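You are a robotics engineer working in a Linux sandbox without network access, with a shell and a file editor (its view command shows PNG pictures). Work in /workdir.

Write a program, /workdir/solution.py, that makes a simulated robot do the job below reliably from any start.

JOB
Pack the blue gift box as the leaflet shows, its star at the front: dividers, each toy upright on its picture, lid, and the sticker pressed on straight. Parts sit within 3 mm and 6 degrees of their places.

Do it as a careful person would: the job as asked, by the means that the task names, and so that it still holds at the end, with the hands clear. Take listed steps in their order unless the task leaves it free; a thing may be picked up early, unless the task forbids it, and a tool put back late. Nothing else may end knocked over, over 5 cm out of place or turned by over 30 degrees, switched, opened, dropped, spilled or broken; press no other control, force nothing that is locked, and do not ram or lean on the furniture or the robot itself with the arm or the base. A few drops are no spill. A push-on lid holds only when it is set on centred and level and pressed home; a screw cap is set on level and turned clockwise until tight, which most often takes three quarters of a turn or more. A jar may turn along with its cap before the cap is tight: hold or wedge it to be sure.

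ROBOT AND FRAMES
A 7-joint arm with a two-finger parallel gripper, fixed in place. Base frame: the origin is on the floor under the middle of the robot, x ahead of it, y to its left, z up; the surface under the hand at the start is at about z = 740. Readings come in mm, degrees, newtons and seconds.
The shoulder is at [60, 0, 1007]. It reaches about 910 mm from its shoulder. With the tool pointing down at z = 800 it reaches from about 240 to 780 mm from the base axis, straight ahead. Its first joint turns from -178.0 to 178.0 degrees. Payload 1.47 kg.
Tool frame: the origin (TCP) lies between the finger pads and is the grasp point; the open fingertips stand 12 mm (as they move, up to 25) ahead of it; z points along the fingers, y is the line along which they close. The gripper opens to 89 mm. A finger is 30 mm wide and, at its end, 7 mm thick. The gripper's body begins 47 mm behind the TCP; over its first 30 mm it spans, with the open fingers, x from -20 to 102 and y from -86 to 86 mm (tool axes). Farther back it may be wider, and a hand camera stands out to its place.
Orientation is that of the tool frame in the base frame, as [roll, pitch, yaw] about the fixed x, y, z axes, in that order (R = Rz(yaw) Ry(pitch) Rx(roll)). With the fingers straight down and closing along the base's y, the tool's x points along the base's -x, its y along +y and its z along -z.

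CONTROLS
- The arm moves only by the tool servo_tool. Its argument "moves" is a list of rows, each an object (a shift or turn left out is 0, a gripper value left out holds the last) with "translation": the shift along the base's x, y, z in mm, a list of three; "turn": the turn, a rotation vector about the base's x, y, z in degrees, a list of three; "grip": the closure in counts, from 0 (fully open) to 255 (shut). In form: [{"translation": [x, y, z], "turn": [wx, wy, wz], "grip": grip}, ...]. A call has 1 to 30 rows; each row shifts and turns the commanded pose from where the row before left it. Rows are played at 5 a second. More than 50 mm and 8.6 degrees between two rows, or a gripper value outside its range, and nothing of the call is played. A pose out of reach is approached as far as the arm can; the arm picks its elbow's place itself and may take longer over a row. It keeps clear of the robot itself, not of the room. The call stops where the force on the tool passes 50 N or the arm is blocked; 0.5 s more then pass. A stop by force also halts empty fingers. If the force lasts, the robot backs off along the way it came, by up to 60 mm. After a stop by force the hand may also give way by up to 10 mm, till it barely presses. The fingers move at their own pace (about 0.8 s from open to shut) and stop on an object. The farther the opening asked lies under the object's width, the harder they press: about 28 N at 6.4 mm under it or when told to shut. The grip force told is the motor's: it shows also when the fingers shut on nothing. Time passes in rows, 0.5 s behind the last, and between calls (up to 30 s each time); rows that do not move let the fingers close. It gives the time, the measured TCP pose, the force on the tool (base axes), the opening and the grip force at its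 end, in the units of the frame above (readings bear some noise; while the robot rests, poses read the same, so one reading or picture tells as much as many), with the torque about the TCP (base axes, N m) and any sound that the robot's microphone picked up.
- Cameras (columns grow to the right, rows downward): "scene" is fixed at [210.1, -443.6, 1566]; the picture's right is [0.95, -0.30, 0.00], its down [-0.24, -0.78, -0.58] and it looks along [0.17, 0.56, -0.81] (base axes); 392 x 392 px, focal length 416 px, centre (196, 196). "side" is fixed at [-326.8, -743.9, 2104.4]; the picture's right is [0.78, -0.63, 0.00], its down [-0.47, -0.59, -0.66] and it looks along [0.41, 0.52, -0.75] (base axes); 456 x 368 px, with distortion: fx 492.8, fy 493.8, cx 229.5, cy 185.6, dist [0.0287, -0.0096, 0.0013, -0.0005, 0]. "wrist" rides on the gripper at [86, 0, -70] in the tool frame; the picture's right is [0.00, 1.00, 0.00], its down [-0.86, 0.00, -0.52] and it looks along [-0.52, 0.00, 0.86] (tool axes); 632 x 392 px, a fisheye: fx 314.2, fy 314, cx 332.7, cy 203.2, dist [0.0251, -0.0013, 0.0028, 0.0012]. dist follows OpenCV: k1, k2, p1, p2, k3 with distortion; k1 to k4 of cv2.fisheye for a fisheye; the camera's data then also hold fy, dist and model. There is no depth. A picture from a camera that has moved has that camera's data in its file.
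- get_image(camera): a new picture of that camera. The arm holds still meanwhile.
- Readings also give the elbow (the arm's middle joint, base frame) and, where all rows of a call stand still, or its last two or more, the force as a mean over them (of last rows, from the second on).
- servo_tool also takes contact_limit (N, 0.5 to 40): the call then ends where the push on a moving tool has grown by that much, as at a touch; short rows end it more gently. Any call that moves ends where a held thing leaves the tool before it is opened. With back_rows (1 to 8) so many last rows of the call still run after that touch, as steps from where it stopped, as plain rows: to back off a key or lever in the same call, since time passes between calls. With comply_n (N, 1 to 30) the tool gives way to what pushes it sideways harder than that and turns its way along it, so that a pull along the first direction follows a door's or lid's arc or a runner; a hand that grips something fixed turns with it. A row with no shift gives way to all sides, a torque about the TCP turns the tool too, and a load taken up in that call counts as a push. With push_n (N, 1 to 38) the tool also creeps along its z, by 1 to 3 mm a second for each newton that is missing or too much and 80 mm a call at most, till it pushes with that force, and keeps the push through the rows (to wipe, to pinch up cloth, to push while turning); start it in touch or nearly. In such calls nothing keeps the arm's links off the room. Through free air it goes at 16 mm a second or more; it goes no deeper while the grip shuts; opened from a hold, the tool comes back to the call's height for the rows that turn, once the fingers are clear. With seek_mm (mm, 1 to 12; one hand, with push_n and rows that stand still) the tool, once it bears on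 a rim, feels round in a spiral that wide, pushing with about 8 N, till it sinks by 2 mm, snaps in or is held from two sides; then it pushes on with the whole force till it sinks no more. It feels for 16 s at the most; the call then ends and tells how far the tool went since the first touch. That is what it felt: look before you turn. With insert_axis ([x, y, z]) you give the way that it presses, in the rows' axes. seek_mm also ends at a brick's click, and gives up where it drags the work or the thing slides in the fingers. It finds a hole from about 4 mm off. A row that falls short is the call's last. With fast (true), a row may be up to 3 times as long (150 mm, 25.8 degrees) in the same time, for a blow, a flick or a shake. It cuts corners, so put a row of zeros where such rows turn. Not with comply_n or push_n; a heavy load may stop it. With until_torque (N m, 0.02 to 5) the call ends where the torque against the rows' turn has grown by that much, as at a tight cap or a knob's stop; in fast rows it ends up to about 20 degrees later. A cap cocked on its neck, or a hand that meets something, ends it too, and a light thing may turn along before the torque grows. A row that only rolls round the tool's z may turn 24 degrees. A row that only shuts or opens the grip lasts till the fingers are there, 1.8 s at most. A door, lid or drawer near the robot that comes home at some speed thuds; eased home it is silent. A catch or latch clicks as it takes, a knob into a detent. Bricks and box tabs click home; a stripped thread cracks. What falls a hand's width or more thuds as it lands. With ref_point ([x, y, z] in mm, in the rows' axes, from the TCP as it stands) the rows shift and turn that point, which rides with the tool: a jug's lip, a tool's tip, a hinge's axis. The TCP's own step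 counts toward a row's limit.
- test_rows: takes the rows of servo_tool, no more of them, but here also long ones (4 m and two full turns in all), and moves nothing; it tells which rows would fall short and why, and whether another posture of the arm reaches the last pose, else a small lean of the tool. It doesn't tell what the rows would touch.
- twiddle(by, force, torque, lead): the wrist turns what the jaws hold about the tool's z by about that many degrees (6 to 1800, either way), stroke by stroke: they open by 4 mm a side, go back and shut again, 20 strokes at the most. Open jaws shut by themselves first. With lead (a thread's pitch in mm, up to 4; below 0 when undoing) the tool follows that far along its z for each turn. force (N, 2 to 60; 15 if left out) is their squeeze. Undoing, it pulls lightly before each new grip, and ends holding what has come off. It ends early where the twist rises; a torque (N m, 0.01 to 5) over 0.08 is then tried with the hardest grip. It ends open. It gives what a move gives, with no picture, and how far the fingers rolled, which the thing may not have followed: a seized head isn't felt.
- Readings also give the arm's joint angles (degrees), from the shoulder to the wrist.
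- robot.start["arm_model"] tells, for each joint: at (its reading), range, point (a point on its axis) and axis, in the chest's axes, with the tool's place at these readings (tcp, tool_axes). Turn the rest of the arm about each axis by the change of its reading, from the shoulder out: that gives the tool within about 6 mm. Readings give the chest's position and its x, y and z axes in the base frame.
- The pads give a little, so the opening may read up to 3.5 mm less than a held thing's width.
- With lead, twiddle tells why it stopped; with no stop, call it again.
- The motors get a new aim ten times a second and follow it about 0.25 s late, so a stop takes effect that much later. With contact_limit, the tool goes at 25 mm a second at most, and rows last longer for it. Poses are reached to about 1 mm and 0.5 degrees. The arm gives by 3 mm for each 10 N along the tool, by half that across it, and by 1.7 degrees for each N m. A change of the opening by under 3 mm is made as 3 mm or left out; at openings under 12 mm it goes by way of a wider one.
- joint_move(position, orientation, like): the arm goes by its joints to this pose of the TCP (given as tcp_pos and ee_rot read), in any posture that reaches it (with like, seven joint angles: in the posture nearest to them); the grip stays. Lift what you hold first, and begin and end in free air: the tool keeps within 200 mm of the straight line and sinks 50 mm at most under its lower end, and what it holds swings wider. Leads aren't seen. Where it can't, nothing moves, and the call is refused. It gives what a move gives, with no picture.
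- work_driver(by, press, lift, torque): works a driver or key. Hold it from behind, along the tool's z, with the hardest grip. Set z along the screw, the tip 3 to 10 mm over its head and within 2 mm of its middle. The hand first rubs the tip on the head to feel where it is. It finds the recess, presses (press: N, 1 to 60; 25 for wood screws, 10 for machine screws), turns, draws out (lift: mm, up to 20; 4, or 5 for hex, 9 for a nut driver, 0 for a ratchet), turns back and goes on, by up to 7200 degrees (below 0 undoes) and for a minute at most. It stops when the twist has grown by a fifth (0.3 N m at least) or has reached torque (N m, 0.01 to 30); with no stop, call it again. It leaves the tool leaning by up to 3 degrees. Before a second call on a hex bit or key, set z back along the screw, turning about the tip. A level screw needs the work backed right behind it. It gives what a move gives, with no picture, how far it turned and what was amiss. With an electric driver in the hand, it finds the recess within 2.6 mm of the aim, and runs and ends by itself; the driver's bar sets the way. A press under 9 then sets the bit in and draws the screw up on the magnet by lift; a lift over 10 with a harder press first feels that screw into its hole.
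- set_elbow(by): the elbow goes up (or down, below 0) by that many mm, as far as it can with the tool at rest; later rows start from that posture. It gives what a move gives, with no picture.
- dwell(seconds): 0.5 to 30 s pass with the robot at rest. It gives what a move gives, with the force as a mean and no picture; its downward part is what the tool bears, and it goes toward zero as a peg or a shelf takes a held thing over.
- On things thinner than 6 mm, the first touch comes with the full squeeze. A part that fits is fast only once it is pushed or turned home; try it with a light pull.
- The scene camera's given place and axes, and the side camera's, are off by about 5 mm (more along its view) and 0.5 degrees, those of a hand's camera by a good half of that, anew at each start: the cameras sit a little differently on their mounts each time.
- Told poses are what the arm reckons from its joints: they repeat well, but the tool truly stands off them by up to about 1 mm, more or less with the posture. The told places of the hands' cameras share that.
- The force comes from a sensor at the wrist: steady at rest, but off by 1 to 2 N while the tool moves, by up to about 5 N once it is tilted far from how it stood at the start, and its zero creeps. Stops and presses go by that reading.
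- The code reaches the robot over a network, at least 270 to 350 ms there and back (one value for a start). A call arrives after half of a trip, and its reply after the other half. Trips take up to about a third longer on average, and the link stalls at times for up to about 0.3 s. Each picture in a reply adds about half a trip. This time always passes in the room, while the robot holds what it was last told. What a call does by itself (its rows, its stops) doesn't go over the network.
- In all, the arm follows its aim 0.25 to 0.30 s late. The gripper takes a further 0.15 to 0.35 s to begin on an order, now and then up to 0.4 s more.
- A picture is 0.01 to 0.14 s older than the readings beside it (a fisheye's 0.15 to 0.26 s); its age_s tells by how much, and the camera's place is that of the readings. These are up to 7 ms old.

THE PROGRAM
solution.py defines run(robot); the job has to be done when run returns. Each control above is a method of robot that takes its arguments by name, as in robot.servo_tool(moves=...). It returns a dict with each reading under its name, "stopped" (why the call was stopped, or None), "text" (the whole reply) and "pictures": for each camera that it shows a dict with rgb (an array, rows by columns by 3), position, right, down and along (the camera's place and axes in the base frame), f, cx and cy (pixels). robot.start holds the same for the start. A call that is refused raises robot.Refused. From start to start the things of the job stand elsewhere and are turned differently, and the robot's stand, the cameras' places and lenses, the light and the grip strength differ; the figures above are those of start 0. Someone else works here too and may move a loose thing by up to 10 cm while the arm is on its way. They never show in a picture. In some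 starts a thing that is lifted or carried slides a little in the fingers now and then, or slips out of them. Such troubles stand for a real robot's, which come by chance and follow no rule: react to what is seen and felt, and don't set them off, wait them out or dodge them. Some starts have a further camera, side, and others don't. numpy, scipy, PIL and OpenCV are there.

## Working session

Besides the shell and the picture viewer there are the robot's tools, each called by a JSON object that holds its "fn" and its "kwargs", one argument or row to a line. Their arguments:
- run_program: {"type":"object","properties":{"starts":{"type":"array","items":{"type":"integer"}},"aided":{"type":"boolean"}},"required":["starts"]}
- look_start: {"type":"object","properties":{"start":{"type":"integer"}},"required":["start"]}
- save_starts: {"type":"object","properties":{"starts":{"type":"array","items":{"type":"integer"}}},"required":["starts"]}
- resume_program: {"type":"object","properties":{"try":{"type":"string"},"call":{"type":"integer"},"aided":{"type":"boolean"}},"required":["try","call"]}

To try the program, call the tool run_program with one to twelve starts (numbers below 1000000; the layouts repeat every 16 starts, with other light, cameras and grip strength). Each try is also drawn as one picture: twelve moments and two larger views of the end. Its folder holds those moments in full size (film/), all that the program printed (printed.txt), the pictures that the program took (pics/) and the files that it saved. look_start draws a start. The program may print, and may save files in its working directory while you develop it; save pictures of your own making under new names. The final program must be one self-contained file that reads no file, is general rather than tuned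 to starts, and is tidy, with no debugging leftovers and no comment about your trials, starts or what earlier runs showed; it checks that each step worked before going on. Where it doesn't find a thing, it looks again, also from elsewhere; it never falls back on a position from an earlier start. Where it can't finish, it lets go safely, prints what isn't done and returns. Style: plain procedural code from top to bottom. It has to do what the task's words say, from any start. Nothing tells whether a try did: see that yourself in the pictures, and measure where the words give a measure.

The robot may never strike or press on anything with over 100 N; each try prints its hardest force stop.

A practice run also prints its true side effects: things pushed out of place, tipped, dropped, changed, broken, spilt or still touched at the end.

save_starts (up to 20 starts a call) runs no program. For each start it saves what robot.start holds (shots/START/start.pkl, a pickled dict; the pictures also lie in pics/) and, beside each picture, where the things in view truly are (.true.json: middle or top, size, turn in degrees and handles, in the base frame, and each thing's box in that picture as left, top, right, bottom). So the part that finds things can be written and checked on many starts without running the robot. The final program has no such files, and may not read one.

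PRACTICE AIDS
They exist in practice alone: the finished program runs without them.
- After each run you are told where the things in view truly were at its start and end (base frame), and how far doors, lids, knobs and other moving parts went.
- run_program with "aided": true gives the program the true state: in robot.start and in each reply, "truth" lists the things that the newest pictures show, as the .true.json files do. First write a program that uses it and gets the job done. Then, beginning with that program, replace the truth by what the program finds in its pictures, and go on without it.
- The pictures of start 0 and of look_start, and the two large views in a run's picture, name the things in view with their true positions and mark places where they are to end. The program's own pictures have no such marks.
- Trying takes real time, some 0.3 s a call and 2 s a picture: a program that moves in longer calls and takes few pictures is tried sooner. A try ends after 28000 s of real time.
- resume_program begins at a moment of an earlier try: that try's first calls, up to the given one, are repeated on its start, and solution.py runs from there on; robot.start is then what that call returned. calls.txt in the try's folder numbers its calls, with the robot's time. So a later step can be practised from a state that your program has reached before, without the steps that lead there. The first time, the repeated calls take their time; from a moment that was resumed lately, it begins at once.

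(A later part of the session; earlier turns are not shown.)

```bash
cd /workdir; cat src/d_move.py src/e_steps.py
```

```text
# ---------------------------------------------------------------- moving

def pointing(yaw, pitch=0.0):
    """Tool axes with the fingers down and the camera looking toward yaw; pitch raises its gaze."""
    return about_z(yaw) @ turn([0, -pitch, 0]) @ np.diag([-1.0, 1.0, -1.0])


def polar(angle, radius, height):
    return np.append(SHOULDER[:2], W['table'] + height) + about_z(angle)[:, 0] * radius


def camera_at(place, height, axes):
    """The tool pose that has the camera at a height straight above a place."""
    return np.append(place[:2], W['table'] + height) - axes @ (CAMERA[0] + W['mount'][:3]), axes


def overhead(place, height, offset, pitch):
    """A tool pose from which the camera gazes at a place; offset is its yaw against the bearing."""
    axes = pointing(bearing(place) + offset, pitch)
    gaze = axes @ CAMERA[1][:, 2]
    return camera_at(place + gaze * (height - 30) / gaze[2], height, axes)


def tips_at(place, axes, width):
    """The tool pose that has the fingertips at a place."""
    return place - tip_reach(width) * axes[:, 2], axes


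def roll(pose):
    """About what the last joint reads at a tool pose."""
    return wrap(bearing(pose[0]) - heading(pose[1][:, 1]) - 90)


def easy_yaw(place, yaw):
    """Of yaw and its opposite, the one that keeps the last joint nearer its middle."""
    return yaw + 180 * (abs(roll((place, pointing(yaw)))) > 90)


def stretch(pose):
    """How far the wrist is from the shoulder at a tool pose."""
    along = pose[1][:, 2]
    flange = pose[0] - 247 * along - SHOULDER
    return np.linalg.norm(flange - 76 * unit(flange - along * (flange @ along)))


def reachable(pose):
    """The pose, drawn in toward the robot as far as the arm needs."""
    while stretch(pose) > 638:
        pose = pose[0] - 3 * about_z(bearing(pose[0]))[:, 0], pose[1]
    return pose


def note(reply, asked=None):
    """Keeps the readings and the pose that the arm is commanded to, and notices a lost load. True where nothing stopped."""
    pose = np.array(reply['tcp_pos'], float), Rotation.from_euler('xyz', reply['ee_rot'], True).as_matrix()
    arrived = asked and not reply['stopped'] and np.less(apart(pose, asked), (2.5, 1.5)).all()
    ARM.update(pose=pose, aim=asked if arrived else pose, width=reply['width'])
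    if LOAD and (ARM['width'] < LOAD['narrowest'] or 'left the tool' in str(reply['stopped'])):
        kind = LOAD['kind']
        W['seen'][kind] = upright(*outward(pose, LOAD['held'][0])[:2], 26)
        W['fallen'].add(kind)
        LOAD.clear()
        raise Trouble(f'the {kind} slipped out of the fingers')
    return not reply['stopped']


def follow(robot, poses, step, **limits):
    """Goes through the poses on straight lines, step mm to a row. True where nothing stopped the tool."""
    rows = []
    for start, end in zip([ARM['aim']] + poses, poses):
        shift = end[0] - start[0]
        spin = Rotation.from_matrix(end[1] @ start[1].T).as_rotvec(degrees=True)
        count = int(max(np.linalg.norm(shift) / step, np.linalg.norm(spin) / 8)) + 1
        rows += [{'translation': (shift / count).tolist(), 'turn': (spin / count).tolist()}] * count
    return all(note(robot.servo_tool(moves=rows[k:k + 30], **limits), poses[-1]) for k in range(0, len(rows), 30))


def move(robot, pose, step=45.0, **limits):
    return follow(robot, [pose], step, **limits)


def lift(robot, height, step=45.0, **limits):
    return move(robot, reachable(raised(ARM['aim'], height)), step, **limits)


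def grip(robot, opening):
    counts = np.interp(opening, [0, 6.1, 10.7, 22.1, 32.8, 44.1, 66.8, 88.8], [255, 240, 224, 192, 160, 128, 64, 0])
    note(robot.servo_tool(moves=[{'grip': round(float(counts))}]), ARM['aim'])


def open_to(robot, opening):
    """Sets the opening of fingers that hold nothing."""
    if not LOAD and abs(ARM['width'] - opening) > 2:
        grip(robot, opening)


def swing(robot, pose):
    """Goes by the joints, on an arc about the robot, and ends with the elbow up."""
    sweep = bearing(pose[0]) - bearing(ARM['pose'][0])
    legs = int(abs(sweep) / 75) + 1
    for leg in range(1, legs + 1):
        back = sweep * (leg / legs - 1)
        radius = np.hypot(*(pose[0] - SHOULDER)[:2]) if leg == legs else 430
        stop = polar(bearing(pose[0]) + back, radius, pose[0][2] - W['table']), about_z(back) @ pose[1]
        like = [bearing(stop[0]), 10, 0, 115, 0, 60, roll(stop)]
        angles = Rotation.from_matrix(stop[1]).as_euler('xyz', degrees=True)
        try:
            clear = note(robot.joint_move(position=stop[0].tolist(), orientation=angles.tolist(),
                                          like=[float(angle) for angle in like]), stop)
        except robot.Refused:
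            clear = move(robot, stop)
        require(clear, 'the arm met something on its way')


def carry(robot, pose):
    """Takes the load straight across, at a calm pace, and turns it the way that the last joint allows."""
    start, level = ARM['aim'], max(ARM['aim'][0][2], pose[0][2])
    spin = bearing(pose[0]) - bearing(start[0]) - roll(pose) + roll(start)
    legs = [(start[0] + share * (pose[0] - start[0]), about_z(spin * (share - 1)) @ pose[1]) for share in (1 / 3, 2 / 3, 1)]
    path = [reachable(raised(stop, level - stop[0][2])) for stop in [start] + legs]
    require(follow(robot, path, 25), 'the arm met something on its way')


def travel(robot, pose):
    """Goes to a pose above the things on the table."""
    distance, angle = apart(ARM['pose'], pose)
    if LOAD and (distance > 40 or angle > 20):
        carry(robot, pose)
    elif distance > 130 or angle > 45:
        level = W['table'] + 190
        if ARM['pose'][0][2] < level - 15:
            lift(robot, level - ARM['pose'][0][2])
        swing(robot, reachable(raised(pose, max(level - pose[0][2], 0))))
    require(move(robot, reachable(pose)), 'the arm met something on its way')
    require(not LOAD or apart(ARM['pose'], reachable(pose))[0] < 15, 'the arm fell short')


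def look(robot):
    return make_view(robot.get_image(camera='wrist')['pictures']['wrist'], ARM['width'])


def look_from(robot, pose):
    travel(robot, pose)
    return look(robot)


# ---------------------------------------------------------------- finding things

def survey(robot, radius, side):
    """Pictures all round the front of the robot, looking along the arc to one side."""
    open_to(robot, 89)
    angles = sorted(range(-40, 111, 30), reverse=bool(bearing(ARM['pose'][0]) > 35))
    return [look_from(robot, (polar(angle, radius, 315), pointing(angle + 90 * side, -10))) for angle in angles]


def views_about(robot, place, height):
    open_to(robot, 89)
    return [look_from(robot, overhead(place, height, offset, -8)) for offset in (90, 180, -90, 0)]


def outlooks(robot, kind):
    """Ever wider sets of pictures: about the place where a thing was last seen, then of the whole table."""
    yield views_about(robot, W['seen'][kind][0], 320) if kind in W['seen'] else W['survey']
    for radius, side in ((430, -1), (560, 1)):
        W['survey'] = survey(robot, radius, side)
        yield W['survey']


def footprints(kind):
    """The ground that other things cover, where kind is not to be sought."""
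    return [(pose, FOOTPRINTS[name]) for name, pose in W['seen'].items() if name in FOOTPRINTS and name != kind
            and not (name in DIVIDERS and within_box(pose[0]))]


def guesses(robot, kind):
    """Places to try for a thing: where it was last seen, then what more and more pictures show."""
    if kind in W['seen'] and kind not in W['fallen']:
        yield W['seen'][kind]
    elif kind in DIVIDERS and kind in W['home']:
        yield W['home'][kind]
    if kind in ('box', 'sticker'):
        for views in outlooks(robot, kind):
            yield from [pose for pose, _ in seek(views, kind, footprints(kind))[:2]]
    else:
        yield recover(robot, kind)


def locate(robot, kind, stand, opening):
    """Finds a thing and ends with the hand at stand(pose) above it. Gives its pose as seen from there, and the view."""
    for pose in guesses(robot, kind):
        open_to(robot, opening)
        for _ in range(3):
            guess = pose
            view = look_from(robot, stand(guess))
            pose = refit(view, kind, guess)
            if pose is None:
                break
            if np.less_equal(apart(pose, guess), (6, 4)).all():
                W['fallen'].discard(kind)
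                return pose, view
    raise Trouble(f'the {kind} was not found')


def study_table(robot):
    """Finds everything. The box is measured from all sides and felt, and with it the camera's mount."""
    W['survey'] = survey(robot, 430, -1)
    for box in guesses(robot, 'box'):
        views = [look_from(robot, overhead(box[0], *stand)) for stand in
                 ((260, -60, 0), (230, -90, -30), (260, -180, 0), (340, -180, 0), (330, -270, -30), (260, -300, 0))]
        box, agreement = fit_edges(views, box_edges, box, (15, 15, 5, 0, 0, 5, 4, 4, 4, 0.4, 0.4, 0.4), 16)
        W['mount'] = np.zeros(6)
        if agreement > 0.75:
            floor = press(robot, outward(box, (0, 0, 4)), heading(box[1][:, 0]), 4, 80)
            again = refit(look_from(robot, overhead(box[0], 260, -180, 0)), 'box', box)
            require(abs(floor) < 8 and again and apart(again, box)[0] < 10, 'the floor of the box was not felt')
            box, _ = fit_edges(views, box_edges, raised(box, floor), (15, 15, 0, 0, 0, 5, 4, 4, 4, 0.4, 0.4, 0.4), 16)
            W['table'] = box[0][2]
            W['seen']['box'], W['cells'] = read_floor(views + W['survey'], box)
            break
    require('box' in W['seen'], 'the box was not found')
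    W['seen']['leaflet'] = nudged(scan(views + W['survey'], 'leaflet', 1)[0][0], 150 * np.eye(6)[1])
    for kind in ['lid', 'sticker', *TOYS, *DIVIDERS]:
        found = [(pose, score - max(np.linalg.norm(pose[0] - box[0]) - 500, 0) / 1000)
                 for pose, score in seek(W['survey'] + (views if kind in TOYS else []), kind, footprints(kind))]
        if found:
            W['seen'][kind] = W['home'][kind] = ranked(found)[0][0]


def front_kept(box):
    """A new pose of the box, with the front that is nearest to the last one."""
    return box[0], box[1] @ about_z(180 * (box[1][:, 0] @ W['seen']['box'][1][:, 0] < 0))


def keep_box(box):
    """Notes a new pose of the box. What is packed goes along."""
    shift = compose(front_kept(box), inverse(W['seen']['box']))
    packed = {kind: compose(shift, pose) for kind, pose in W['seen'].items() if within_box(pose[0])}
    W['seen'].update(packed, box=front_kept(box))


def find_box(robot):
    keep_box(locate(robot, 'box', lambda box: overhead(box[0], 250, -180, 0), 89)[0])


def box_stayed(view):
    """Notes the box's pose in a view. True where it is about where it was."""
    last = W['seen']['box']
    box = refit(view, 'box', last)
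    if box:
        keep_box(box)
    return bool(box) and apart(box, last)[0] < 5


def holds(robot, check, *arguments):
    """Makes a check by touch. Where it fails the box may have been moved, so that is found anew for a second one."""
    if check(robot, *arguments):
        return True
    find_box(robot)
    return check(robot, *arguments)


def in_box(x, y, z, yaw):
    """A place in the box's frame, turned by yaw or its opposite, whichever suits the arm."""
    box = W['seen']['box']
    front = heading(box[1][:, 0])
    return np.array([x, y, z], float), about_z(easy_yaw(outward(box, (x, y, z)), front + yaw) - front)


# ---------------------------------------------------------------- taking and placing

def from_above(place, grasp):
    """For an upright thing at a place: its pose once the fingers have squared it, and the path to the grasp."""
    across = grasp[1][:, 1]
    along = unit(np.cross(across, UP))
    place = place - across * (across @ (place - grasp[0]))
    return (place, np.array([along, across, np.cross(along, across)]).T), [raised(grasp, 28), grasp]


def seize(robot, kind, pose, path, narrowest):
    """Goes along a path and grips the thing, which then has this pose."""
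    opening = ARM['width']
    travel(robot, raised(path[0], 32))
    move(robot, path[0])
    W['failed'].append(path[1])
    if not follow(robot, path[1:], 5, contact_limit=6):
        require(apart(ARM['pose'], path[-1])[0] < 4.5, f'the fingers met something at the {kind}')
        lift(robot, 1.5)
    grip(robot, 0)
    require(narrowest < ARM['width'] < opening - 3, f'the fingers missed the {kind}')
    W['failed'].clear()
    LOAD.update(kind=kind, narrowest=narrowest, source=ARM['aim'], held=compose(inverse(ARM['aim']), pose))


def take(robot, kind, pose, path, narrowest):
    seize(robot, kind, pose, path, narrowest)
    lift(robot, 30, 8)
    lift(robot, 52, 20)


def let_go(robot, wider):
    LOAD.clear()
    open_to(robot, ARM['width'] + wider)
    lift(robot, 28, 10)
    lift(robot, 50)


def sink(robot, pose):
    """Lowers the tool to a pose and on until it bears. Gives how far above the pose it stopped."""
    if move(robot, raised(pose, 6), 3, contact_limit=5):
        move(robot, raised(pose, -6), 1.5, contact_limit=5)
    return ARM['pose'][0][2] - pose[0][2]


def free_hand(robot):
    """Sets a load down where it was taken, and leaves the hand above the things. It keeps the sticker."""
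    if LOAD.get('kind') == 'sticker':
        lift(robot, 60, 5)
        return
    if LOAD:
        source = LOAD['source']
        lift(robot, max(source[0][2] + 75 - ARM['pose'][0][2], 0), 15)
        travel(robot, raised(source, 75))
        sink(robot, source)
    let_go(robot, 10)


def goal(place):
    """The tool pose that has the load at a place in the box's frame."""
    return compose(compose(W['seen']['box'], place), inverse(LOAD['held']))


def measure_load(view):
    """Corrects the pose of the load in the tool's frame."""
    if LOAD['kind'] not in TOYS:
        spread = (6, 2, 6, 4, 4, 3) if LOAD['kind'] == 'lid' else (6, 1, 0, 0, 0, 0)
        pose = refit(view, LOAD['kind'], compose(view['tool'], LOAD['held']), spread, 24)
        if pose:
            LOAD['held'] = compose(inverse(view['tool']), pose)


def line_up(robot, place, hover):
    """Hovers above a place in the box's frame, and measures from there the load and, unless that hides it, the box."""
    for _ in range(4):
        before = goal(place)
        view = look_from(robot, raised(before, hover))
        measure_load(view)
        box = W['seen']['box'] if LOAD['kind'] == 'lid' else refit(view, 'box', W['seen']['box'])
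        if box is None:
            find_box(robot)
        else:
            keep_box(box)
            if apart(goal(place), before)[0] < 12:
                return
    raise Trouble('the box would not stay in place')


def press(robot, place, yaw, force, hover):
    """Presses on a place with the shut fingertips, from a height and back. Gives how far above it they stopped."""
    pose = tips_at(place, pointing(easy_yaw(place, yaw)), 0)
    open_to(robot, 0)
    travel(robot, raised(pose, hover))
    if move(robot, raised(pose, 3), 5, contact_limit=force):
        move(robot, raised(pose, -4 - force * 0.35), 1, contact_limit=force)
    height = ARM['pose'][0][2] - pose[0][2]
    lift(robot, hover - height)
    return height


# ---------------------------------------------------------------- dividers

def divider_grasp(pose):
    return tips_at(pose[0] - 16.5 * UP, pointing(easy_yaw(pose[0], heading(pose[1][:, 0])), -12), 3)


def slip_between_walls(robot, place):
    """Dips the divider's near end into the box, leads it to the wall and levels it. True where it is between the walls."""
    corner = np.array([-DIVIDERS[LOAD['kind']][0] / 2, 0, -36])

    def dipped(gap, height, slope):
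        axes = turn([0, -slope, 0])
        return goal(compose(place, (corner + [gap, 0, height] - axes @ corner, axes)))

    move(robot, dipped(2.5, 66, 4))
    return follow(robot, [dipped(2.5, 50, 4), dipped(-0.7, 50, 4), dipped(-1.9, 50, 0)], 1.5, contact_limit=5)


def divider_seated(robot, kind, place):
    """Presses near both ends of a divider's place. True where its top edge is felt there."""
    top = compose(W['seen']['box'], place)
    spots = outward(top, grid((27 - DIVIDERS[kind][0] / 2, DIVIDERS[kind][0] / 2 - 27), (0,)))
    return max(abs(press(robot, spot, heading(top[1][:, 0]), 6, 45)) for spot in spots) < 3


def slide_down(robot, place):
    """Lowers the divider from between the walls into its guides. True where it went down."""
    for aside, slid in ((0, 7), (0, 11), (0.8, 12), (-0.8, 16)):
        view = look(robot)
        measure_load(view)
        if not box_stayed(view):
            break
        aim = goal(nudged(place, np.array([0, aside, 0, 0, 0, 0])))
        move(robot, raised(aim, 43), 3, contact_limit=5)
        height = sink(robot, aim)
        if height < slid:
            return True
        lift(robot, 50 - height, 5)
    return False


def fit_divider(robot, kind):
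    pose, _ = locate(robot, kind, lambda guess: raised(divider_grasp(guess), 90), 20)
    W['seen'][kind] = pose
    if abs(pose[0][2] - W['table'] - 41) < 0.5 and not within_box(pose[0]):
        W['home'][kind] = pose
    take(robot, kind, *from_above(pose[0], divider_grasp(pose)), 1.5)
    x, y, yaw = DIVIDERS[kind][2]
    place = in_box(x, y, 40, yaw)
    for _ in range(3):
        line_up(robot, place, 92)
        if slip_between_walls(robot, place) and slide_down(robot, place):
            W['seen'][kind] = compose(W['seen']['box'], place)
            let_go(robot, 10)
            require(holds(robot, divider_seated, kind, place), f'the {kind} is not down in its guides')
            return
        lift(robot, 40, 10)
    raise Trouble(f'the {kind} would not go in')


# ---------------------------------------------------------------- toys

def find_toy(robot, kind):
    """Looks straight down on a toy. Gives the way from where it stands to its place in the box."""
    def stand(guess):
        tool = camera_at(guess[0], 210, pointing(heading(toy_grasp(kind, guess)[0][1][:, 1]) - 90, -15))
        return tool if stretch(tool) < 638 else camera_at(guess[0], 210, pointing(bearing(guess[0]) + 150, -15))

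    pose, view = locate(robot, kind, stand, 60)
    if within_box(pose[0]) and not box_stayed(view):
        find_box(robot)
    W['seen'][kind] = pose
    return outward(W['seen']['box'], (*W['cells'][kind], 30)) - pose[0]


def toy_place(kind):
    """A toy's place in the box. The fingers close along a wall, and in a corner they lean away from the other."""
    x, y = W['cells'][kind]
    place = in_box(x, y, 30, 0 if 76 - abs(y) > 85 - abs(x) else 90)
    lean = np.clip(toy_width(kind, GRIP_HEIGHT.get(kind, 37.5), 52) / 2 - 10.5, 0, 5) if x and y else 0
    axes = turn([0, -np.sign(x) * lean, 0])
    return place[0] - 26 * UP + 26 * axes[:, 2], axes @ place[1]


def check_toy(robot, kind):
    """Looks at a toy that was let go in its cell. A small miss, in the tool's axes, shifts the aim from then on."""
    W['seen'][kind] = compose(W['seen']['box'], (np.array([*W['cells'][kind], 30]), np.eye(3)))
    tool = pointing(heading(ARM['aim'][1][:, 1]) - 90)
    way = find_toy(robot, kind)
    if np.linalg.norm(way) < 4:
        W['miss'] -= 0.3 * way @ tool
    require(np.linalg.norm(way) < 2.3, f'the {kind} is not on its picture')


def pack_toy(robot, kind):
    if np.linalg.norm(find_toy(robot, kind)) < 2.3:
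        return
    grasp, opening = toy_grasp(kind, W['seen'][kind])
    open_to(robot, opening)
    take(robot, kind, *from_above(W['seen'][kind][0], grasp), 6)
    LOAD['held'] = LOAD['held'][0] + W['miss'], LOAD['held'][1]
    place = toy_place(kind)
    for _ in range(2):
        line_up(robot, place, 85)
        move(robot, raised(goal(place), 62))
        height = sink(robot, goal(place))
        if height < 16:
            let_go(robot, 8)
            return check_toy(robot, kind)
        lift(robot, 70 - height, 10)
    raise Trouble(f'the {kind} would not go in')


# ---------------------------------------------------------------- lid

def lid_grasp(pose):
    """The grasp across the bow's knot, leaning as far as the arm's reach needs."""
    yaw = easy_yaw(pose[0], heading(pose[1][:, 0]))
    for pitch in range(0, -36, -5):
        grasp = tips_at(outward(pose, (0, 0, 25.5 + 15 * np.sin(np.radians(-pitch)))), pointing(yaw, pitch), 19)
        if stretch(raised(grasp, 30)) < 638:
            break
    return grasp


def lid_seated(robot):
    """Presses on the bow's knot, harder if need be. True where the lid is right down."""
    box = W['seen']['box']
    return any(abs(press(robot, outward(box, (0, 0, 83)), heading(box[1][:, 0]), force, 35)) < 1.5 for force in (20, 36))


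def press_lid(robot):
    require(holds(robot, lid_seated), 'the lid is not right down')


def close_lid(robot):
    if 'lid' in W['fallen']:
        recover(robot, 'lid')
        for kind in W['cells']:
            persist(robot, pack_toy, kind)
    find_box(robot)
    pose, _ = locate(robot, 'lid', lambda guess: raised(lid_grasp(guess), 110), 36)
    W['seen']['lid'] = W['home']['lid'] = pose
    take(robot, 'lid', *from_above(pose[0], lid_grasp(pose)), 12)
    place = in_box(0, 0, 43, 0)
    for aside in ((0, 0), (0, 0), (1, 1), (-1, -1), (1, -1), (-1, 1)):
        line_up(robot, place, 60)
        aim = goal(nudged(place, np.array([*aside, 0, 0, 0, 0])))
        move(robot, raised(aim, 30))
        height = sink(robot, aim)
        if height < 15:
            let_go(robot, 16)
            del W['seen']['lid']
            W['closed'] = True
            return
        lift(robot, 35 - height, 10)
    raise Trouble('the lid would not go on')


# ---------------------------------------------------------------- sticker

def pinch(frame, along, height, lean):
    """A tool pose with the fingertips over a frame's y axis, their faces across it, leaning to point along it."""
    return compose(frame, tips_at(np.array([0, along, height]), turn([lean, 0, 0]) @ pointing(W['flip']), 3))


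def sticker_place(box):
    return compose(front_kept(box), (np.array([53, -47, 65.5]), np.eye(3)))


def over_feeder(sticker):
    """A stand above the sticker, with the hand that way round in which its last joint suits the feeder and the lid."""
    def strain(flip):
        at_feeder, at_lid = (abs(roll((pose[0], pose[1] @ pointing(flip))))
                             for pose in (sticker, sticker_place(W['seen']['box'])))
        return max(at_feeder, at_lid - 30)

    W['flip'] = min((0, 180), key=strain)
    return pinch(sticker, -10, 85, 0)


def peel_sticker(robot):
    """Scoops the overhanging end up on one finger, pinches it and peels the sticker off its feeder."""
    sticker, _ = locate(robot, 'sticker', over_feeder, 32)
    W['seen']['sticker'] = sticker
    open_to(robot, 18)
    move(robot, pinch(sticker, -38, 40, 42))
    require(move(robot, pinch(sticker, -38, -2, 42), 5, contact_limit=8), 'the hand met something at the feeder')
    follow(robot, [pinch(sticker, -15.6, -2, 42), pinch(sticker, -13, 4, 42)], 2)
    grip(robot, 0)
    move(robot, pinch(sticker, -21, 36, 42), 3)
    move(robot, pinch(sticker, -21, 70, 42), 10)
    # At this lean the wrist may roll over; a move by the joints brings its usual posture back.
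    swing(robot, pinch(sticker, -40, 140, 10))
    require(refit(look(robot), 'sticker', sticker, STANDING, 8) is None, 'the sticker stayed on its feeder')
    LOAD.update(kind='sticker', narrowest=-1, held=(42 * UP, np.eye(3)))


def rolling_out(frame):
    """Tool poses that lay the hanging sticker down while its free edge stays in place."""
    slopes = np.radians([(80, 80), (65, 70), (45, 58), (20, 41), (0, 28), (0, -5)])
    return [pinch(frame, 26.8 - 18.7 * np.cos(pair).sum(), 8.5 + 18.7 * np.sin(pair).sum(), 10) for pair in slopes]


def hanging_offset(view):
    """The hanging sticker shows edge-on as a light line. Its end tells how far aside in the fingers the sticker sits."""
    xs = np.arange(8, 36, 0.2)
    spots = outward(view['tool'], grid(xs, np.arange(-7, 7, 0.25), (62,))).reshape(len(xs), -1, 3)
    light = np.log(sample(view['rgb'], project(view, spots)).min(-1) + 10)
    line = (light[:, 6:-6] - np.maximum(light[:, :-12], light[:, 12:])).max(1)
    offset = xs[line >= 0.35 * np.median(line[:30])].max(initial=0) - 25.5
    return offset * (abs(offset) < 7.5)


def roll_out(robot):
    """Rolls the sticker out on the lid, anew where it lies off its place. Gives the frame in which it was laid."""
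    seat = None
    for tolerance in (2.4, 2.6, 2.8, 3.0):
        keep_box(locate(robot, 'box', lambda box: raised(rolling_out(sticker_place(box))[0], 35), 0)[0])
        view = look_from(robot, raised(rolling_out(sticker_place(W['seen']['box']))[0], 6))
        if not box_stayed(view):
            continue
        place = sticker_place(W['seen']['box'])
        seat = seat or (-hanging_offset(view) * pointing(W['flip'])[:, 0], np.eye(3))
        frame = compose(place, seat)
        path = rolling_out(frame)
        follow(robot, [raised(path[0], 5)] + path, 2, contact_limit=3)
        view = look(robot)
        if box_stayed(view) and apart(ARM['pose'], path[-1])[0] < 8:
            laid = refit(view, 'free end', place, (5, 5, 0, 0, 0, 1), 24)
            if not laid or apart(laid, place)[0] < tolerance:
                return frame
            seat = compose(inverse(laid), frame)
        follow(robot, path[-2::-1] + [raised(path[0], 10)], 1)
    raise Trouble('the sticker would not lie on its place')


def lay_sticker(robot):
    """Puts the sticker on the lid. One finger holds it down while the other comes off its glue."""
    if not LOAD:
        peel_sticker(robot)
    frame = roll_out(robot)
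    LOAD.clear()
    grip(robot, 18)
    follow(robot, [pinch(frame, -15, 3, 0), pinch(frame, -16, -8, 0)], 1.5, contact_limit=8)
    let_go(robot, 22)


def find_sticker(robot):
    """Looks down on the closed box. Gives the sticker's pose."""
    box, view = locate(robot, 'box', lambda guess: overhead(sticker_place(guess)[0], 220, -180, -15), 89)
    keep_box(box)
    sticker = refit(view, 'laid', sticker_place(box))
    require(sticker, 'the sticker is not on the lid')
    return sticker


def press_sticker(robot):
    """Presses the sticker on all over, and tries the lid once more."""
    before = find_sticker(robot)
    for spot in outward(before, grid((-7, 7), (20, 7, -7, -20))):
        require(abs(press(robot, spot, heading(before[1][:, 0]), 12, 25)) < 3, 'the sticker was not felt')
    press_lid(robot)
    after = find_sticker(robot)
    require(apart(before, after)[0] < 12, 'the box moved under the fingers')
    return np.less(apart(after, sticker_place(W['seen']['box'])), (3, 6)).all()
```

```bash
cd /workdir; cat src/b_vision.py src/c_loose.py
```

```text
# ---------------------------------------------------------------- geometry

def turn(vector):
    return Rotation.from_rotvec(vector, degrees=True).as_matrix()


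def about_z(angle):
    return turn(angle * UP)


def unit(v):
    return v / np.linalg.norm(v, axis=-1, keepdims=True)


def wrap(angle):
    return (angle + 180) % 360 - 180


def heading(v):
    return np.degrees(np.arctan2(v[1], v[0]))


def bearing(place):
    return heading(place - SHOULDER)


def tilt(pose):
    return np.degrees(np.arccos(np.clip(pose[1][2, 2], -1, 1)))


def upright(x, y, height, yaw=0.0):
    return np.array([x, y, W['table'] + height]), about_z(yaw)


def outward(pose, points):
    """Points of a pose's own frame, in the base frame."""
    return np.asarray(points, float) @ pose[1].T + pose[0]


def inward(pose, points):
    return (np.asarray(points, float) - pose[0]) @ pose[1]


def compose(pose, local):
    return outward(pose, local[0]), pose[1] @ local[1]


def inverse(pose):
    return -pose[0] @ pose[1], pose[1].T


def turned(pose, vector):
    return pose[0], pose[1] @ turn(vector)


def raised(pose, height):
    return pose[0] + height * UP, pose[1]


def apart(a, b):
    """The distance and the angle between two poses."""
    return np.linalg.norm(a[0] - b[0]), np.degrees(Rotation.from_matrix(a[1] @ b[1].T).magnitude())


def nudged(pose, change):
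    """The pose after a shift and a turn in its own axes."""
    return outward(pose, change[:3]), pose[1] @ turn(change[3:6])


def grid(xs, ys, zs=(0,)):
    return np.stack(np.meshgrid(xs, ys, zs, indexing='ij'), -1).reshape(-1, 3).astype(float)


def tip_reach(width):
    """How far the fingertips stand ahead of the TCP."""
    return np.interp(width, [0, 6, 11, 22, 33, 44, 67, 89], [24.4, 25.1, 25.4, 25.4, 24.9, 23.7, 19.6, 12.2])


# ---------------------------------------------------------------- pictures

def eye(view):
    return compose(nudged(view['tool'], W['mount']), CAMERA)


def project(view, points):
    q = inward(eye(view), points)
    off = np.hypot(q[..., 0], q[..., 1]) + 1e-9
    angle = np.minimum(np.arctan2(off, q[..., 2]), 1.4)
    bent = angle * np.polyval(view['lens'], angle * angle)
    return q[..., :2] * (bent / off)[..., None] * view['focal'] + view['centre']


def sample(image, pixels):
    flat = pixels.reshape(-1, 2)
    padded = np.resize(flat, (len(flat) // 1024 + 1, 1024, 2)).astype(np.float32)
    values = cv2.remap(image, padded, None, cv2.INTER_LINEAR)
    return values.reshape((-1,) + image.shape[2:])[:len(flat)].reshape(pixels.shape[:-1] + image.shape[2:])


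def features(rgb):
    logs = np.log(np.maximum(rgb, 0) + 10)
    return np.stack([logs[..., 0] - logs[..., 1], logs[..., 1] - logs[..., 2], np.log(rgb.mean(-1) + 10)], -1)


def sharpened(rgb):
    """Gives each pixel the colour of its calmest neighbour, so that few mixed colours stay along the edges."""
    unrest = sum(cv2.Sobel(rgb, -1, k, 1 - k) ** 2 for k in (0, 1)).sum(-1)
    shifts = [(i, j) for i in (0, -1, 1) for j in (0, -1, 1)]
    calmest = np.argmin([np.roll(unrest, shift, (0, 1)) for shift in shifts], axis=0)
    return np.choose(calmest[..., None], [np.roll(rgb, shift, (0, 1)) for shift in shifts])


def make_view(picture, width):
    """A picture with its camera, a likelihood map for each colour class and a mask of what the fingers leave free."""
    axes = Rotation.from_matrix(np.array([picture['right'], picture['down'], picture['along']]).T).as_matrix()
    tool = compose((np.array(picture['position'], float), axes), inverse(CAMERA))
    view = {'tool': tool,
            'lens': np.append(np.array(picture['dist'][:4])[::-1], 1.0),
            'focal': np.array([picture['f'], picture['fy']]),
            'centre': np.array([picture['cx'], picture['cy']]) - 0.5}
    rgb = cv2.GaussianBlur(picture['rgb'].astype(np.float32), (0, 0), 0.6)
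    raw = features(rgb)
    wood = (abs(raw[..., 0] - 0.13) < 0.11) & (abs(raw[..., 1] - 0.31) < 0.13) & (rgb[..., 1] > 55)
    if wood.mean() > 0.03:
        W['wood'] = np.median(rgb[wood], axis=0)
    view['rgb'] = rgb * (np.array([150, 132, 100]) / W['wood']).astype(np.float32)
    seen = features(sharpened(view['rgb'])) - np.float32([0, 0, np.log(137)])
    table = np.float32(list(COLOURS.values()))
    odds = np.array([(1 + (((seen - row[:3]) / row[3:]) ** 2).sum(-1) / 5) ** -4 / row[3:].prod() ** 0.5
                     for row in table])
    free = np.ones(rgb.shape[:2], np.uint8)
    tip = tip_reach(width)
    for side in (-1, 1):
        for inner, outer, ahead in ((-0.5, 8.5, 0), (0, 14, 16), (0, 30, 36)):
            part = grid((-18, 17), side * (width / 2 + np.array([inner, outer])), (tip + 1 - ahead, -47))
            hull = cv2.convexHull(np.round(project(view, outward(tool, part))).astype(np.int32))
            cv2.fillConvexPoly(free, hull, 0)
    view['free'] = (free * (rgb.max(-1) > 4)).astype(np.float32)
    view['class'] = (odds / odds.sum(0)).astype(np.float32)
    return view


# ---------------------------------------------------------------- fitting edges

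def edge(start, end, out, colour, step=4.0):
    """Rows (point, tangent, outward direction, class) along a straight edge that has the colour inside."""
    start, end = np.array(start, float), np.array(end, float)
    count = max(3, int(np.linalg.norm(end - start) / step))
    points = start + (np.arange(count)[:, None] + 0.5) / count * (end - start)
    return np.hstack([points, np.tile([*unit(end - start), *out, CLASS[colour]], (count, 1))])


def block_outline(low, high, colour, camera, step=4.0):
    """The outline of a block as it is seen from a camera place given in the block's frame."""
    ends, rows = np.array([low, high], float), []
    for along in range(3):
        a, b = (along + 1) % 3, (along + 2) % 3
        for i, j in ((0, 0), (0, 1), (1, 0), (1, 1)):
            corners = ends.copy()
            corners[:, a], corners[:, b] = ends[i, a], ends[j, b]
            out = np.zeros(3)
            out[a], out[b] = 2 * i - 1, 2 * j - 1
            facing = (camera - corners[0]) * out > 0
            if facing[a] != facing[b]:
                rows.append(edge(corners[0], corners[1], out, colour, step))
    return np.vstack(rows)


def find_edges(view, pose, rows, reach):
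    """Seeks each edge point up to reach pixels across its edge. Gives those found and how many are in sight."""
    points = outward(pose, rows[:, :3])
    pixels = project(view, points)
    tangent = unit(project(view, points + 0.2 * rows[:, 3:6] @ pose[1].T) - pixels)
    normal = tangent[:, ::-1] * [1, -1]
    normal *= np.sign(((project(view, points + 0.2 * rows[:, 6:9] @ pose[1].T) - pixels) * normal).sum(1))[:, None]
    steps = np.arange(-reach - 2, reach + 2.1, 0.5)
    line = pixels[:, None] + steps[:, None] * normal[:, None]
    inside = np.zeros(line.shape[:2])
    for k in np.unique(rows[:, 9]).astype(int):
        inside[rows[:, 9] == k] = sample(view['class'][k], line[rows[:, 9] == k])
    free = sample(view['free'], line) > 0.99
    drop = (inside[:, :-8] + inside[:, 1:-7] - inside[:, 7:-1] - inside[:, 8:]) / 2 * free[:, :-8] * free[:, 8:]
    best = (drop * (1 - 0.3 * (steps[4:-4] / reach) ** 2)).argmax(1)
    found = drop[np.arange(len(rows)), best] > 0.4
    offset = steps[4:-4][best]
    near = np.arange(-2.5, 2.6, 0.5)
    for _ in range(2):
        colours = sample(view['rgb'], pixels[:, None] + (offset[:, None] + near)[..., None] * normal[:, None])
        contrast = colours[:, :2].mean(1) - colours[:, -2:].mean(1)
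        slope = np.maximum((-np.diff(colours, axis=1) * contrast[:, None]).sum(2), 0) ** 2 + 1e-9
        offset = offset + slope @ (near[1:] - 0.25) / slope.sum(1)
    in_sight = free[:, len(steps) // 2].sum()
    return rows[found, :3], (pixels + offset[:, None] * normal)[found], normal[found], in_sight


def robust_solve(residuals, x, spread, scale):
    """Gauss-Newton on pixel residuals that leaves outliers aside. spread is the prior; 0 fixes a value."""
    free = np.flatnonzero(spread)
    x = x.copy()
    for _ in range(4):
        r = residuals(x)
        slope = np.array([(residuals(x + 0.05 * np.eye(len(x))[k]) - r) / 0.05 for k in free]).T
        weight = 1 / (1 + (r / scale) ** 2) ** 2
        normal = slope.T @ (slope * weight[:, None]) + np.diag(1 / spread[free] ** 2)
        x[free] -= np.linalg.solve(normal, slope.T @ (weight * r) + x[free] / spread[free] ** 2)
    return x, residuals(x)


def fit_edges(views, model, pose, spread, reach=12):
    """Fits a pose to edges. model(camera place) gives them; spread has six more values to fit the camera's mount.

    Gives the pose and the share of the edges in sight that agree with it.
    """
    spread = np.array(spread, float)
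    mount = W['mount'].copy()
    x = np.zeros(len(spread))

    def placed(values):
        if len(values) > 6:
            W['mount'] = mount + values[6:]
        return nudged(pose, values)

    def residuals(values):
        now = placed(values)
        return np.concatenate([((project(view, outward(now, points)) - pixels) * normals).sum(1)
                               for view, (points, pixels, normals, _) in zip(views, hits)])

    for limit in (reach, reach, reach / 2, 3, 2):
        now = placed(x)
        hits = [find_edges(view, now, model(inward(now, eye(view)[0])), round(limit)) for view in views]
        x, errors = robust_solve(residuals, x, spread, limit / 2)
    return placed(x), (abs(errors) < 1.2).sum() / max(sum(hit[3] for hit in hits), 10)


# ---------------------------------------------------------------- matching colours

def toy_rings(kind):
    """Rings along a toy's outline, about its middle, and the class of each band between two of them."""
    outline, bands = np.array(TOYS[kind][0]), TOYS[kind][1]
    tops = np.array([top for top, _ in bands])
    heights = np.union1d(outline[:, 0], tops[:-1])
    circle = np.array([about_z(angle)[:, 0] for angle in range(0, 360, 15)])
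    rings = np.interp(heights, *outline.T)[:, None, None] * circle + (heights - 26)[:, None, None] * UP
    return rings, [CLASS[bands[k][1]] for k in np.searchsorted(tops, heights[1:] - 0.01)]


def toy_foot(kind, pose):
    """The height of a toy's lowest point."""
    return outward(pose, toy_rings(kind)[0])[..., 2].min()


def unhidden(camera, places, points, kind, margin):
    """Which points, seen at or about places, no wall and no divider of another kind hides from a camera."""
    screens = [(compose(W['seen'][name], (about_z(yaw) @ [0, aside, height], about_z(yaw))), 2 * half + 6, height)
               for name, x, y, height in (('box', 85, 76, 62), ('lid', 90, 81, 22)) if name in W['seen']
               for yaw, half, aside in ((0, x, y), (90, y, x), (180, x, y), (270, y, x))]
    screens += [(pose, DIVIDERS[name][0], 36) for name, pose in W['seen'].items() if name in DIVIDERS and name != kind]
    clear = np.ones(len(points), bool)
    for pose, length, height in screens:
        source, ends, aims = (inward(pose, one) for one in (camera, places, points))
        x, _, z = (source + (aims - source) * source[1] / (source[1] - aims[:, [1]] + 1e-9)).T
        behind = ends[..., 1] * np.sign(source[1]) < margin
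        clear &= ~behind | (abs(x) > length / 2 + margin) | (abs(z + height / 2) > height / 2 + margin)
    return clear


def window(view, place, size):
    """The part of a view about a place, at size mm to a pixel: what each class gains and weighs at each pixel."""
    camera = eye(view)[0]
    axes = np.linalg.svd((place - camera)[None])[2][[1, 2]]
    axes = np.vstack([axes, unit(place - camera)]).T
    span = np.arange(-55, 55, size)
    points = place + grid(span, span)[:, [1, 0]] @ axes[:, :2].T
    pixels = project(view, points)
    weights = sample(view['free'], pixels) * unhidden(camera, place, points, None, 0)
    weights = weights * np.where(np.arange(len(CLASS)) == CLASS['white'], 0.4, 1.0)[:, None]
    shown = np.array([sample(layer, pixels) for layer in view['class']])
    # In the shade blue looks dark, so dark pixels don't speak against blue.
    unsure = np.outer(np.arange(len(CLASS)) == CLASS['blue'], shown[CLASS['dark']])
    gains, weights = (2 * shown - 1 + unsure) * weights, (1 - unsure) * weights
    return {'eye': (camera, axes), 'focal': np.linalg.norm(place - camera) / size, 'centre': 55 / size,
            'shape': (len(span), len(span)), 'gains': gains, 'weights': weights}


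def cover(rings, classes, pose, part):
    """Paints a toy into a window. Gives, for each class, what it gains there and the weight of the pixels it covers."""
    seen = inward(part['eye'], outward(pose, rings))
    pixels = np.int32(16 * (seen[..., :2] / seen[..., 2:] * part['focal'] + part['centre']))
    canvas = np.zeros(part['shape'], np.uint8)
    middles = (rings[1:, 0, 2] + rings[:-1, 0, 2]) / 2
    for k in np.argsort(-abs(middles - inward(pose, part['eye'][0])[2])):
        cv2.fillConvexPoly(canvas, cv2.convexHull(pixels[k:k + 2].reshape(-1, 2)), classes[k], shift=4)
    painted = np.flatnonzero(canvas)
    where = canvas.ravel()[painted], painted
    return np.array([np.bincount(where[0], part[name][where], len(CLASS)) for name in ('gains', 'weights')])


def main_colours(kind):
    return sorted({colour for _, colour in TOYS[kind][1]} - {'white', 'brown', 'dark'})


def likeness(views, kind, pose):
    """How well the views show each one of a toy's colours at a pose, from 0 to 1."""
    gains, weights = sum(cover(*toy_rings(kind), pose, window(view, pose[0], 1.0)) for view in views)
    shares = (gains + weights + 2) / (2 * weights + 40)
    return np.exp(np.average(np.log(shares), weights=np.sqrt(weights) + 40 * np.isin(list(CLASS), main_colours(kind))))


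def fit_toy(views, kind, pose, spread, size=0.5):
    """Moves a toy, within the spread in its own axes, until it covers its colours. Gives the pose and the agreement."""
    spread = np.array(spread, float)
    rings, classes = toy_rings(kind)
    parts = [window(view, pose[0], size) for view in views]
    moves = np.diag([1, 1, 1, 2.5, 2.5, 2.5])[spread > 0]
    pairs = [a + sign * b for k, a in enumerate(moves) for b in moves[:k] for sign in (-1, 1)]
    moves = np.vstack([moves] + pairs)

    def worth(change):
        now = nudged(pose, change)
        gain, weight = sum(cover(rings, classes, now, part) for part in parts).sum(1) * size ** 2
        gain -= 50 * max(W['table'] - 1 - outward(now, rings)[..., 2].min(), 0) ** 2
        return gain - 5 * ((change / np.maximum(spread, 1e-6)) ** 2).sum(), gain / max(weight, 300 * len(views))

    x = np.zeros(6)
    best = worth(x)
    for step in size * np.array([8, 4, 2, 1, 0.5]):
        for _ in range(10):
            before = best
            for change in np.vstack([moves, -moves]):
                tried = worth(x + step * change)
                if tried[0] > best[0]:
                    x, best = x + step * change, tried
            if best is before:
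                break
    return nudged(pose, x), best[1]


def centre_toy(view, kind, pose):
    """Seen from straight above, a standing toy is a set of circles. Gives the pose at their centre, and their roundness."""
    camera = eye(view)[0]
    widest = max(radius * (camera[2] - pose[0][2]) / (camera[2] - pose[0][2] + 26 - height)
                 for height, radius in TOYS[kind][0])
    spokes = np.array([about_z(angle)[:, 0] for angle in range(0, 360, 10)])
    logs = np.log(view['rgb'] + 10)
    place = pose[0]
    for step, count in ((1.0, 9), (0.3, 4), (0.1, 3)):
        places = place + step * grid(range(-count, count + 1), range(-count, count + 1))
        circles = np.arange(3, widest + 2.5, max(step, 0.4))[:, None, None] * spokes
        slopes = np.diff(sample(logs, project(view, places[:, None, None] + circles)), axis=1)
        slopes /= np.linalg.norm(slopes, axis=-1, keepdims=True) + 0.1 * max(step, 0.4)
        even = (slopes.mean(2) ** 2).sum((1, 2))
        roundness = even / ((slopes ** 2).mean(2).sum((1, 2)) + 1e-9)
        best = (even * roundness).argmax()
        place = places[best]
    return (place, pose[1]), roundness[best]


# ---------------------------------------------------------------- things that lie or lean in any way

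def any_toy_pose(views, kind, place):
    """The best fit of a toy about the first view's line of sight to a place, and its score."""
    rings, classes = toy_rings(kind)
    camera = eye(views[0])[0]
    leans = [about_z(yaw) @ turn([0, lean, 0]) for lean, step in ((0, 360), (45, 45), (90, 30), (135, 45), (180, 360))
             for yaw in range(0, 360, step)]
    starts = []
    for height in (14, 32, 50, 70, 95):
        spot = place + (camera - place) * (W['table'] + height - place[2]) / (camera[2] - place[2])
        parts = [window(view, spot, 2.0) for view in views]
        poses = [(spot + shift * axes[:, 2], axes) for axes in leans for shift in (-7, 7)]
        starts += [(pose, sum(cover(rings[:, ::2], classes, pose, part)[0].sum() for part in parts)) for pose in poses]
    fits = [fit_toy(views, kind, pose, (20, 20, 20, 40, 40, 0), 1.5) for pose, _ in ranked(starts)[:4]]
    pose, agreement = fit_toy(views, kind, ranked(fits)[0][0], (20, 20, 20, 40, 40, 0), 0.7)
    return pose, np.sqrt(max(agreement, 0.05) * likeness(views, kind, pose)) * (toy_foot(kind, pose) < W['table'] + 82)


def hunt(views, terms, near, wobble):
    """The poses about a place that put marks on their colours, by a random search."""
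    random = np.random.default_rng(0)
    middle = terms[0][0].mean(0)

    def worth(x):
        axes = Rotation.from_euler('xyz', x[:, 3:], True).as_matrix()
        score = np.zeros(len(x))
        for (marks, _, weight), layer in zip(terms, layers):
            points = x[:, None, :3] + (marks - middle) @ axes.transpose(0, 2, 1)
            score += weight * np.mean([sample(one, project(view, points)) for view, one in zip(views, layer)], (0, 2))
            score -= 0.02 * (weight > 0) * np.maximum(W['table'] - points[..., 2].min(1), 0)
        return score

    x = random.uniform(-1, 1, (30000, 6)) * [100, 100, 48, wobble, 60, 90] + [*near[:2], W['table'] + 50, 0, 0, 0]
    for blur, keep, rounds in ((6, 1500, 50), (3, 600, 80), (1.5, 150, 80)):
        layers = [[cv2.GaussianBlur(share(view, names) * view['free'] + 0.4 * (1 - view['free']), (0, 0), blur)
                   for view in views] for _, names, _ in terms]
        x = x[np.argsort(-worth(x))[:keep]]
        scores = worth(x)
        for _ in range(rounds):
            tried = x + random.normal(0, blur, x.shape) * [1, 1, 1, 3, 0.7, 0.7] * random.uniform(0.3, 1.6, (keep, 1))
            gained = worth(tried)
            x[gained > scores], scores = tried[gained > scores], np.maximum(gained, scores)
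    found = []
    for one, score in ranked(zip(x, scores)):
        axes = Rotation.from_euler('xyz', one[3:], True).as_matrix()
        pose = one[:3] - axes @ middle, axes
        if all(np.greater(apart(pose, other), (6, 15)).any() for other, _ in found):
            found.append((pose, score))
    return found[:4]


def other_edge(divider):
    return nudged(divider, np.array([0, 0, -36, 180, 0, 0]))


def slot_contrast(views, kind, pose):
    """How much more the faces show slots where a divider at this pose has them than at its other edge."""
    def shown(view, heights):
        slots = grid((-aside, aside), (0,), heights)[:, None]
        inside, beside = (np.log(sample(view['rgb'], project(view, outward(pose, slots + grid(xs, (0,))))) + 10)
                          for xs in (np.linspace(-1.5, 1.5, 5), (-6, 6)))
        return np.linalg.norm(inside - beside.mean(1, keepdims=True), axis=-1).max(1).mean()

    aside, sign = (27.75, 1) if DIVIDERS[kind][0] > 160 else (24.75, -1)
    return sign * np.mean([shown(view, (-5, -8, -11)) - shown(view, (-25, -28, -31)) for view in views])


def stamp(view, points, size):
    """A mask of the pixels about some points."""
    rows, columns = view['free'].shape
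    hits = np.histogram2d(*project(view, points).T, (np.arange(columns + 1) - 0.5, np.arange(rows + 1) - 0.5))[0].T
    return cv2.dilate(np.uint8(hits > 0), np.ones((size, size))) > 0


def divider_face(kind, step):
    half = DIVIDERS[kind][0] / 2
    return grid(np.arange(step / 2 - half, half, step), (0,), np.arange(step / 2 - 36, 0, step))


def without_lookalikes(view, kind):
    """The view without what else has a divider's colour: its twin, the box's lining and all that reaches the border."""
    colour, box = DIVIDERS[kind][1], W['seen']['box']
    known = np.zeros(view['free'].shape, bool)
    for name, pose in W['seen'].items():
        if name in DIVIDERS and name != kind and DIVIDERS[name][1] == colour:
            known |= stamp(view, outward(pose, divider_face(name, 1.5)), 7)
    if colour == 'white':
        pictures = np.vstack([marks[classes != CLASS['white']] + [*W['cells'][toy], 0]
                              for toy, (marks, classes) in zip(TOYS, map(floor_picture, TOYS))])
        opening = grid(range(-85, 86), range(-76, 77), (62,))
        known |= stamp(view, outward(box, opening), 3) & ~stamp(view, outward(box, pictures), 3)
        labels = cv2.connectedComponents(cv2.dilate(np.uint8((share(view, [colour]) > 0.4) & ~known), np.ones((5, 5))))[1]
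        border = np.concatenate([labels[0], labels[-1], labels[:, 0], labels[:, -1]])
        known |= np.isin(labels, border[border > 0])
    return dict(view, free=view['free'] * ~known)


def face_share(views, kind, pose):
    """How much of a divider's face, where the views show it, has its colour."""
    face = outward(pose, divider_face(kind, 3))
    coloured = total = 0
    for view in views:
        camera, pixels = eye(view)[0], project(view, face)
        weights = sample(view['free'], pixels) * unhidden(camera, face, face, kind, 0)
        weights = weights * abs(unit(face - camera) @ pose[1][:, 1])
        coloured, total = coloured + weights @ sample(share(view, [DIVIDERS[kind][1]]), pixels), total + weights.sum()
    return coloured / (total + 60)


def any_divider_pose(views, kind, place):
    length, colour, _ = DIVIDERS[kind]
    xs = np.linspace(3 - length / 2, length / 2 - 3, 12)
    halo = np.vstack([grid(xs[::2], (0,), (-42, 6)), grid(xs[1::2], (-7, 7), (-18,)),
                      grid((-length / 2 - 6, length / 2 + 6), (0,), range(-30, -5, 6))])
    terms = [(grid(xs, (0,), (-4, -18, -32)), [colour], 1.0), (halo, [colour], -0.7)]
    telling = [without_lookalikes(view, kind) for view in views]
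    fits = []
    for pose, _ in hunt(telling, terms, place, 90):
        pose, agreement = fit_edges(telling, partial(plate_edges, kind, pose), pose, (8, 8, 8, 15, 8, 8), 8)
        pose = pose if slot_contrast(views, kind, pose) > 0 else other_edge(pose)
        fits.append((pose, np.sqrt(agreement) * face_share(telling, kind, pose)))
    return ranked(fits)[0]


def any_lid_pose(views, kind, place):
    terms = [(marks[::5] + 22 * UP, names, weight) for marks, names, weight in pattern(kind)[2]]
    return ranked(fit_edges(views, lid_edges, turned(pose, yaw * UP), (10, 10, 15, 8, 8, 8), 14)
                  for pose, _ in hunt(views, terms, place, 50) for yaw in (0, 90))[0]


def on_table(place):
    """True for a place in front of the robot and of the leaflet, and no higher than things can lie."""
    behind = (abs(inward(W['seen']['leaflet'], place)[:2]) < (260, 140)).all()
    return (200 < np.hypot(*(place - SHOULDER)[:2]) < 830 and -60 < bearing(place) < 120
            and place[2] < W['table'] + 115 and not behind)


def any_pose(views, kind, place):
    """The likeliest pose of a toy, a divider or the lid near a place, and its score."""
    finder = any_toy_pose if kind in TOYS else any_divider_pose if kind in DIVIDERS else any_lid_pose
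    pose, score = finder(best_views(views, place, 4), kind, place)
    return pose, score * on_table(pose[0])
```

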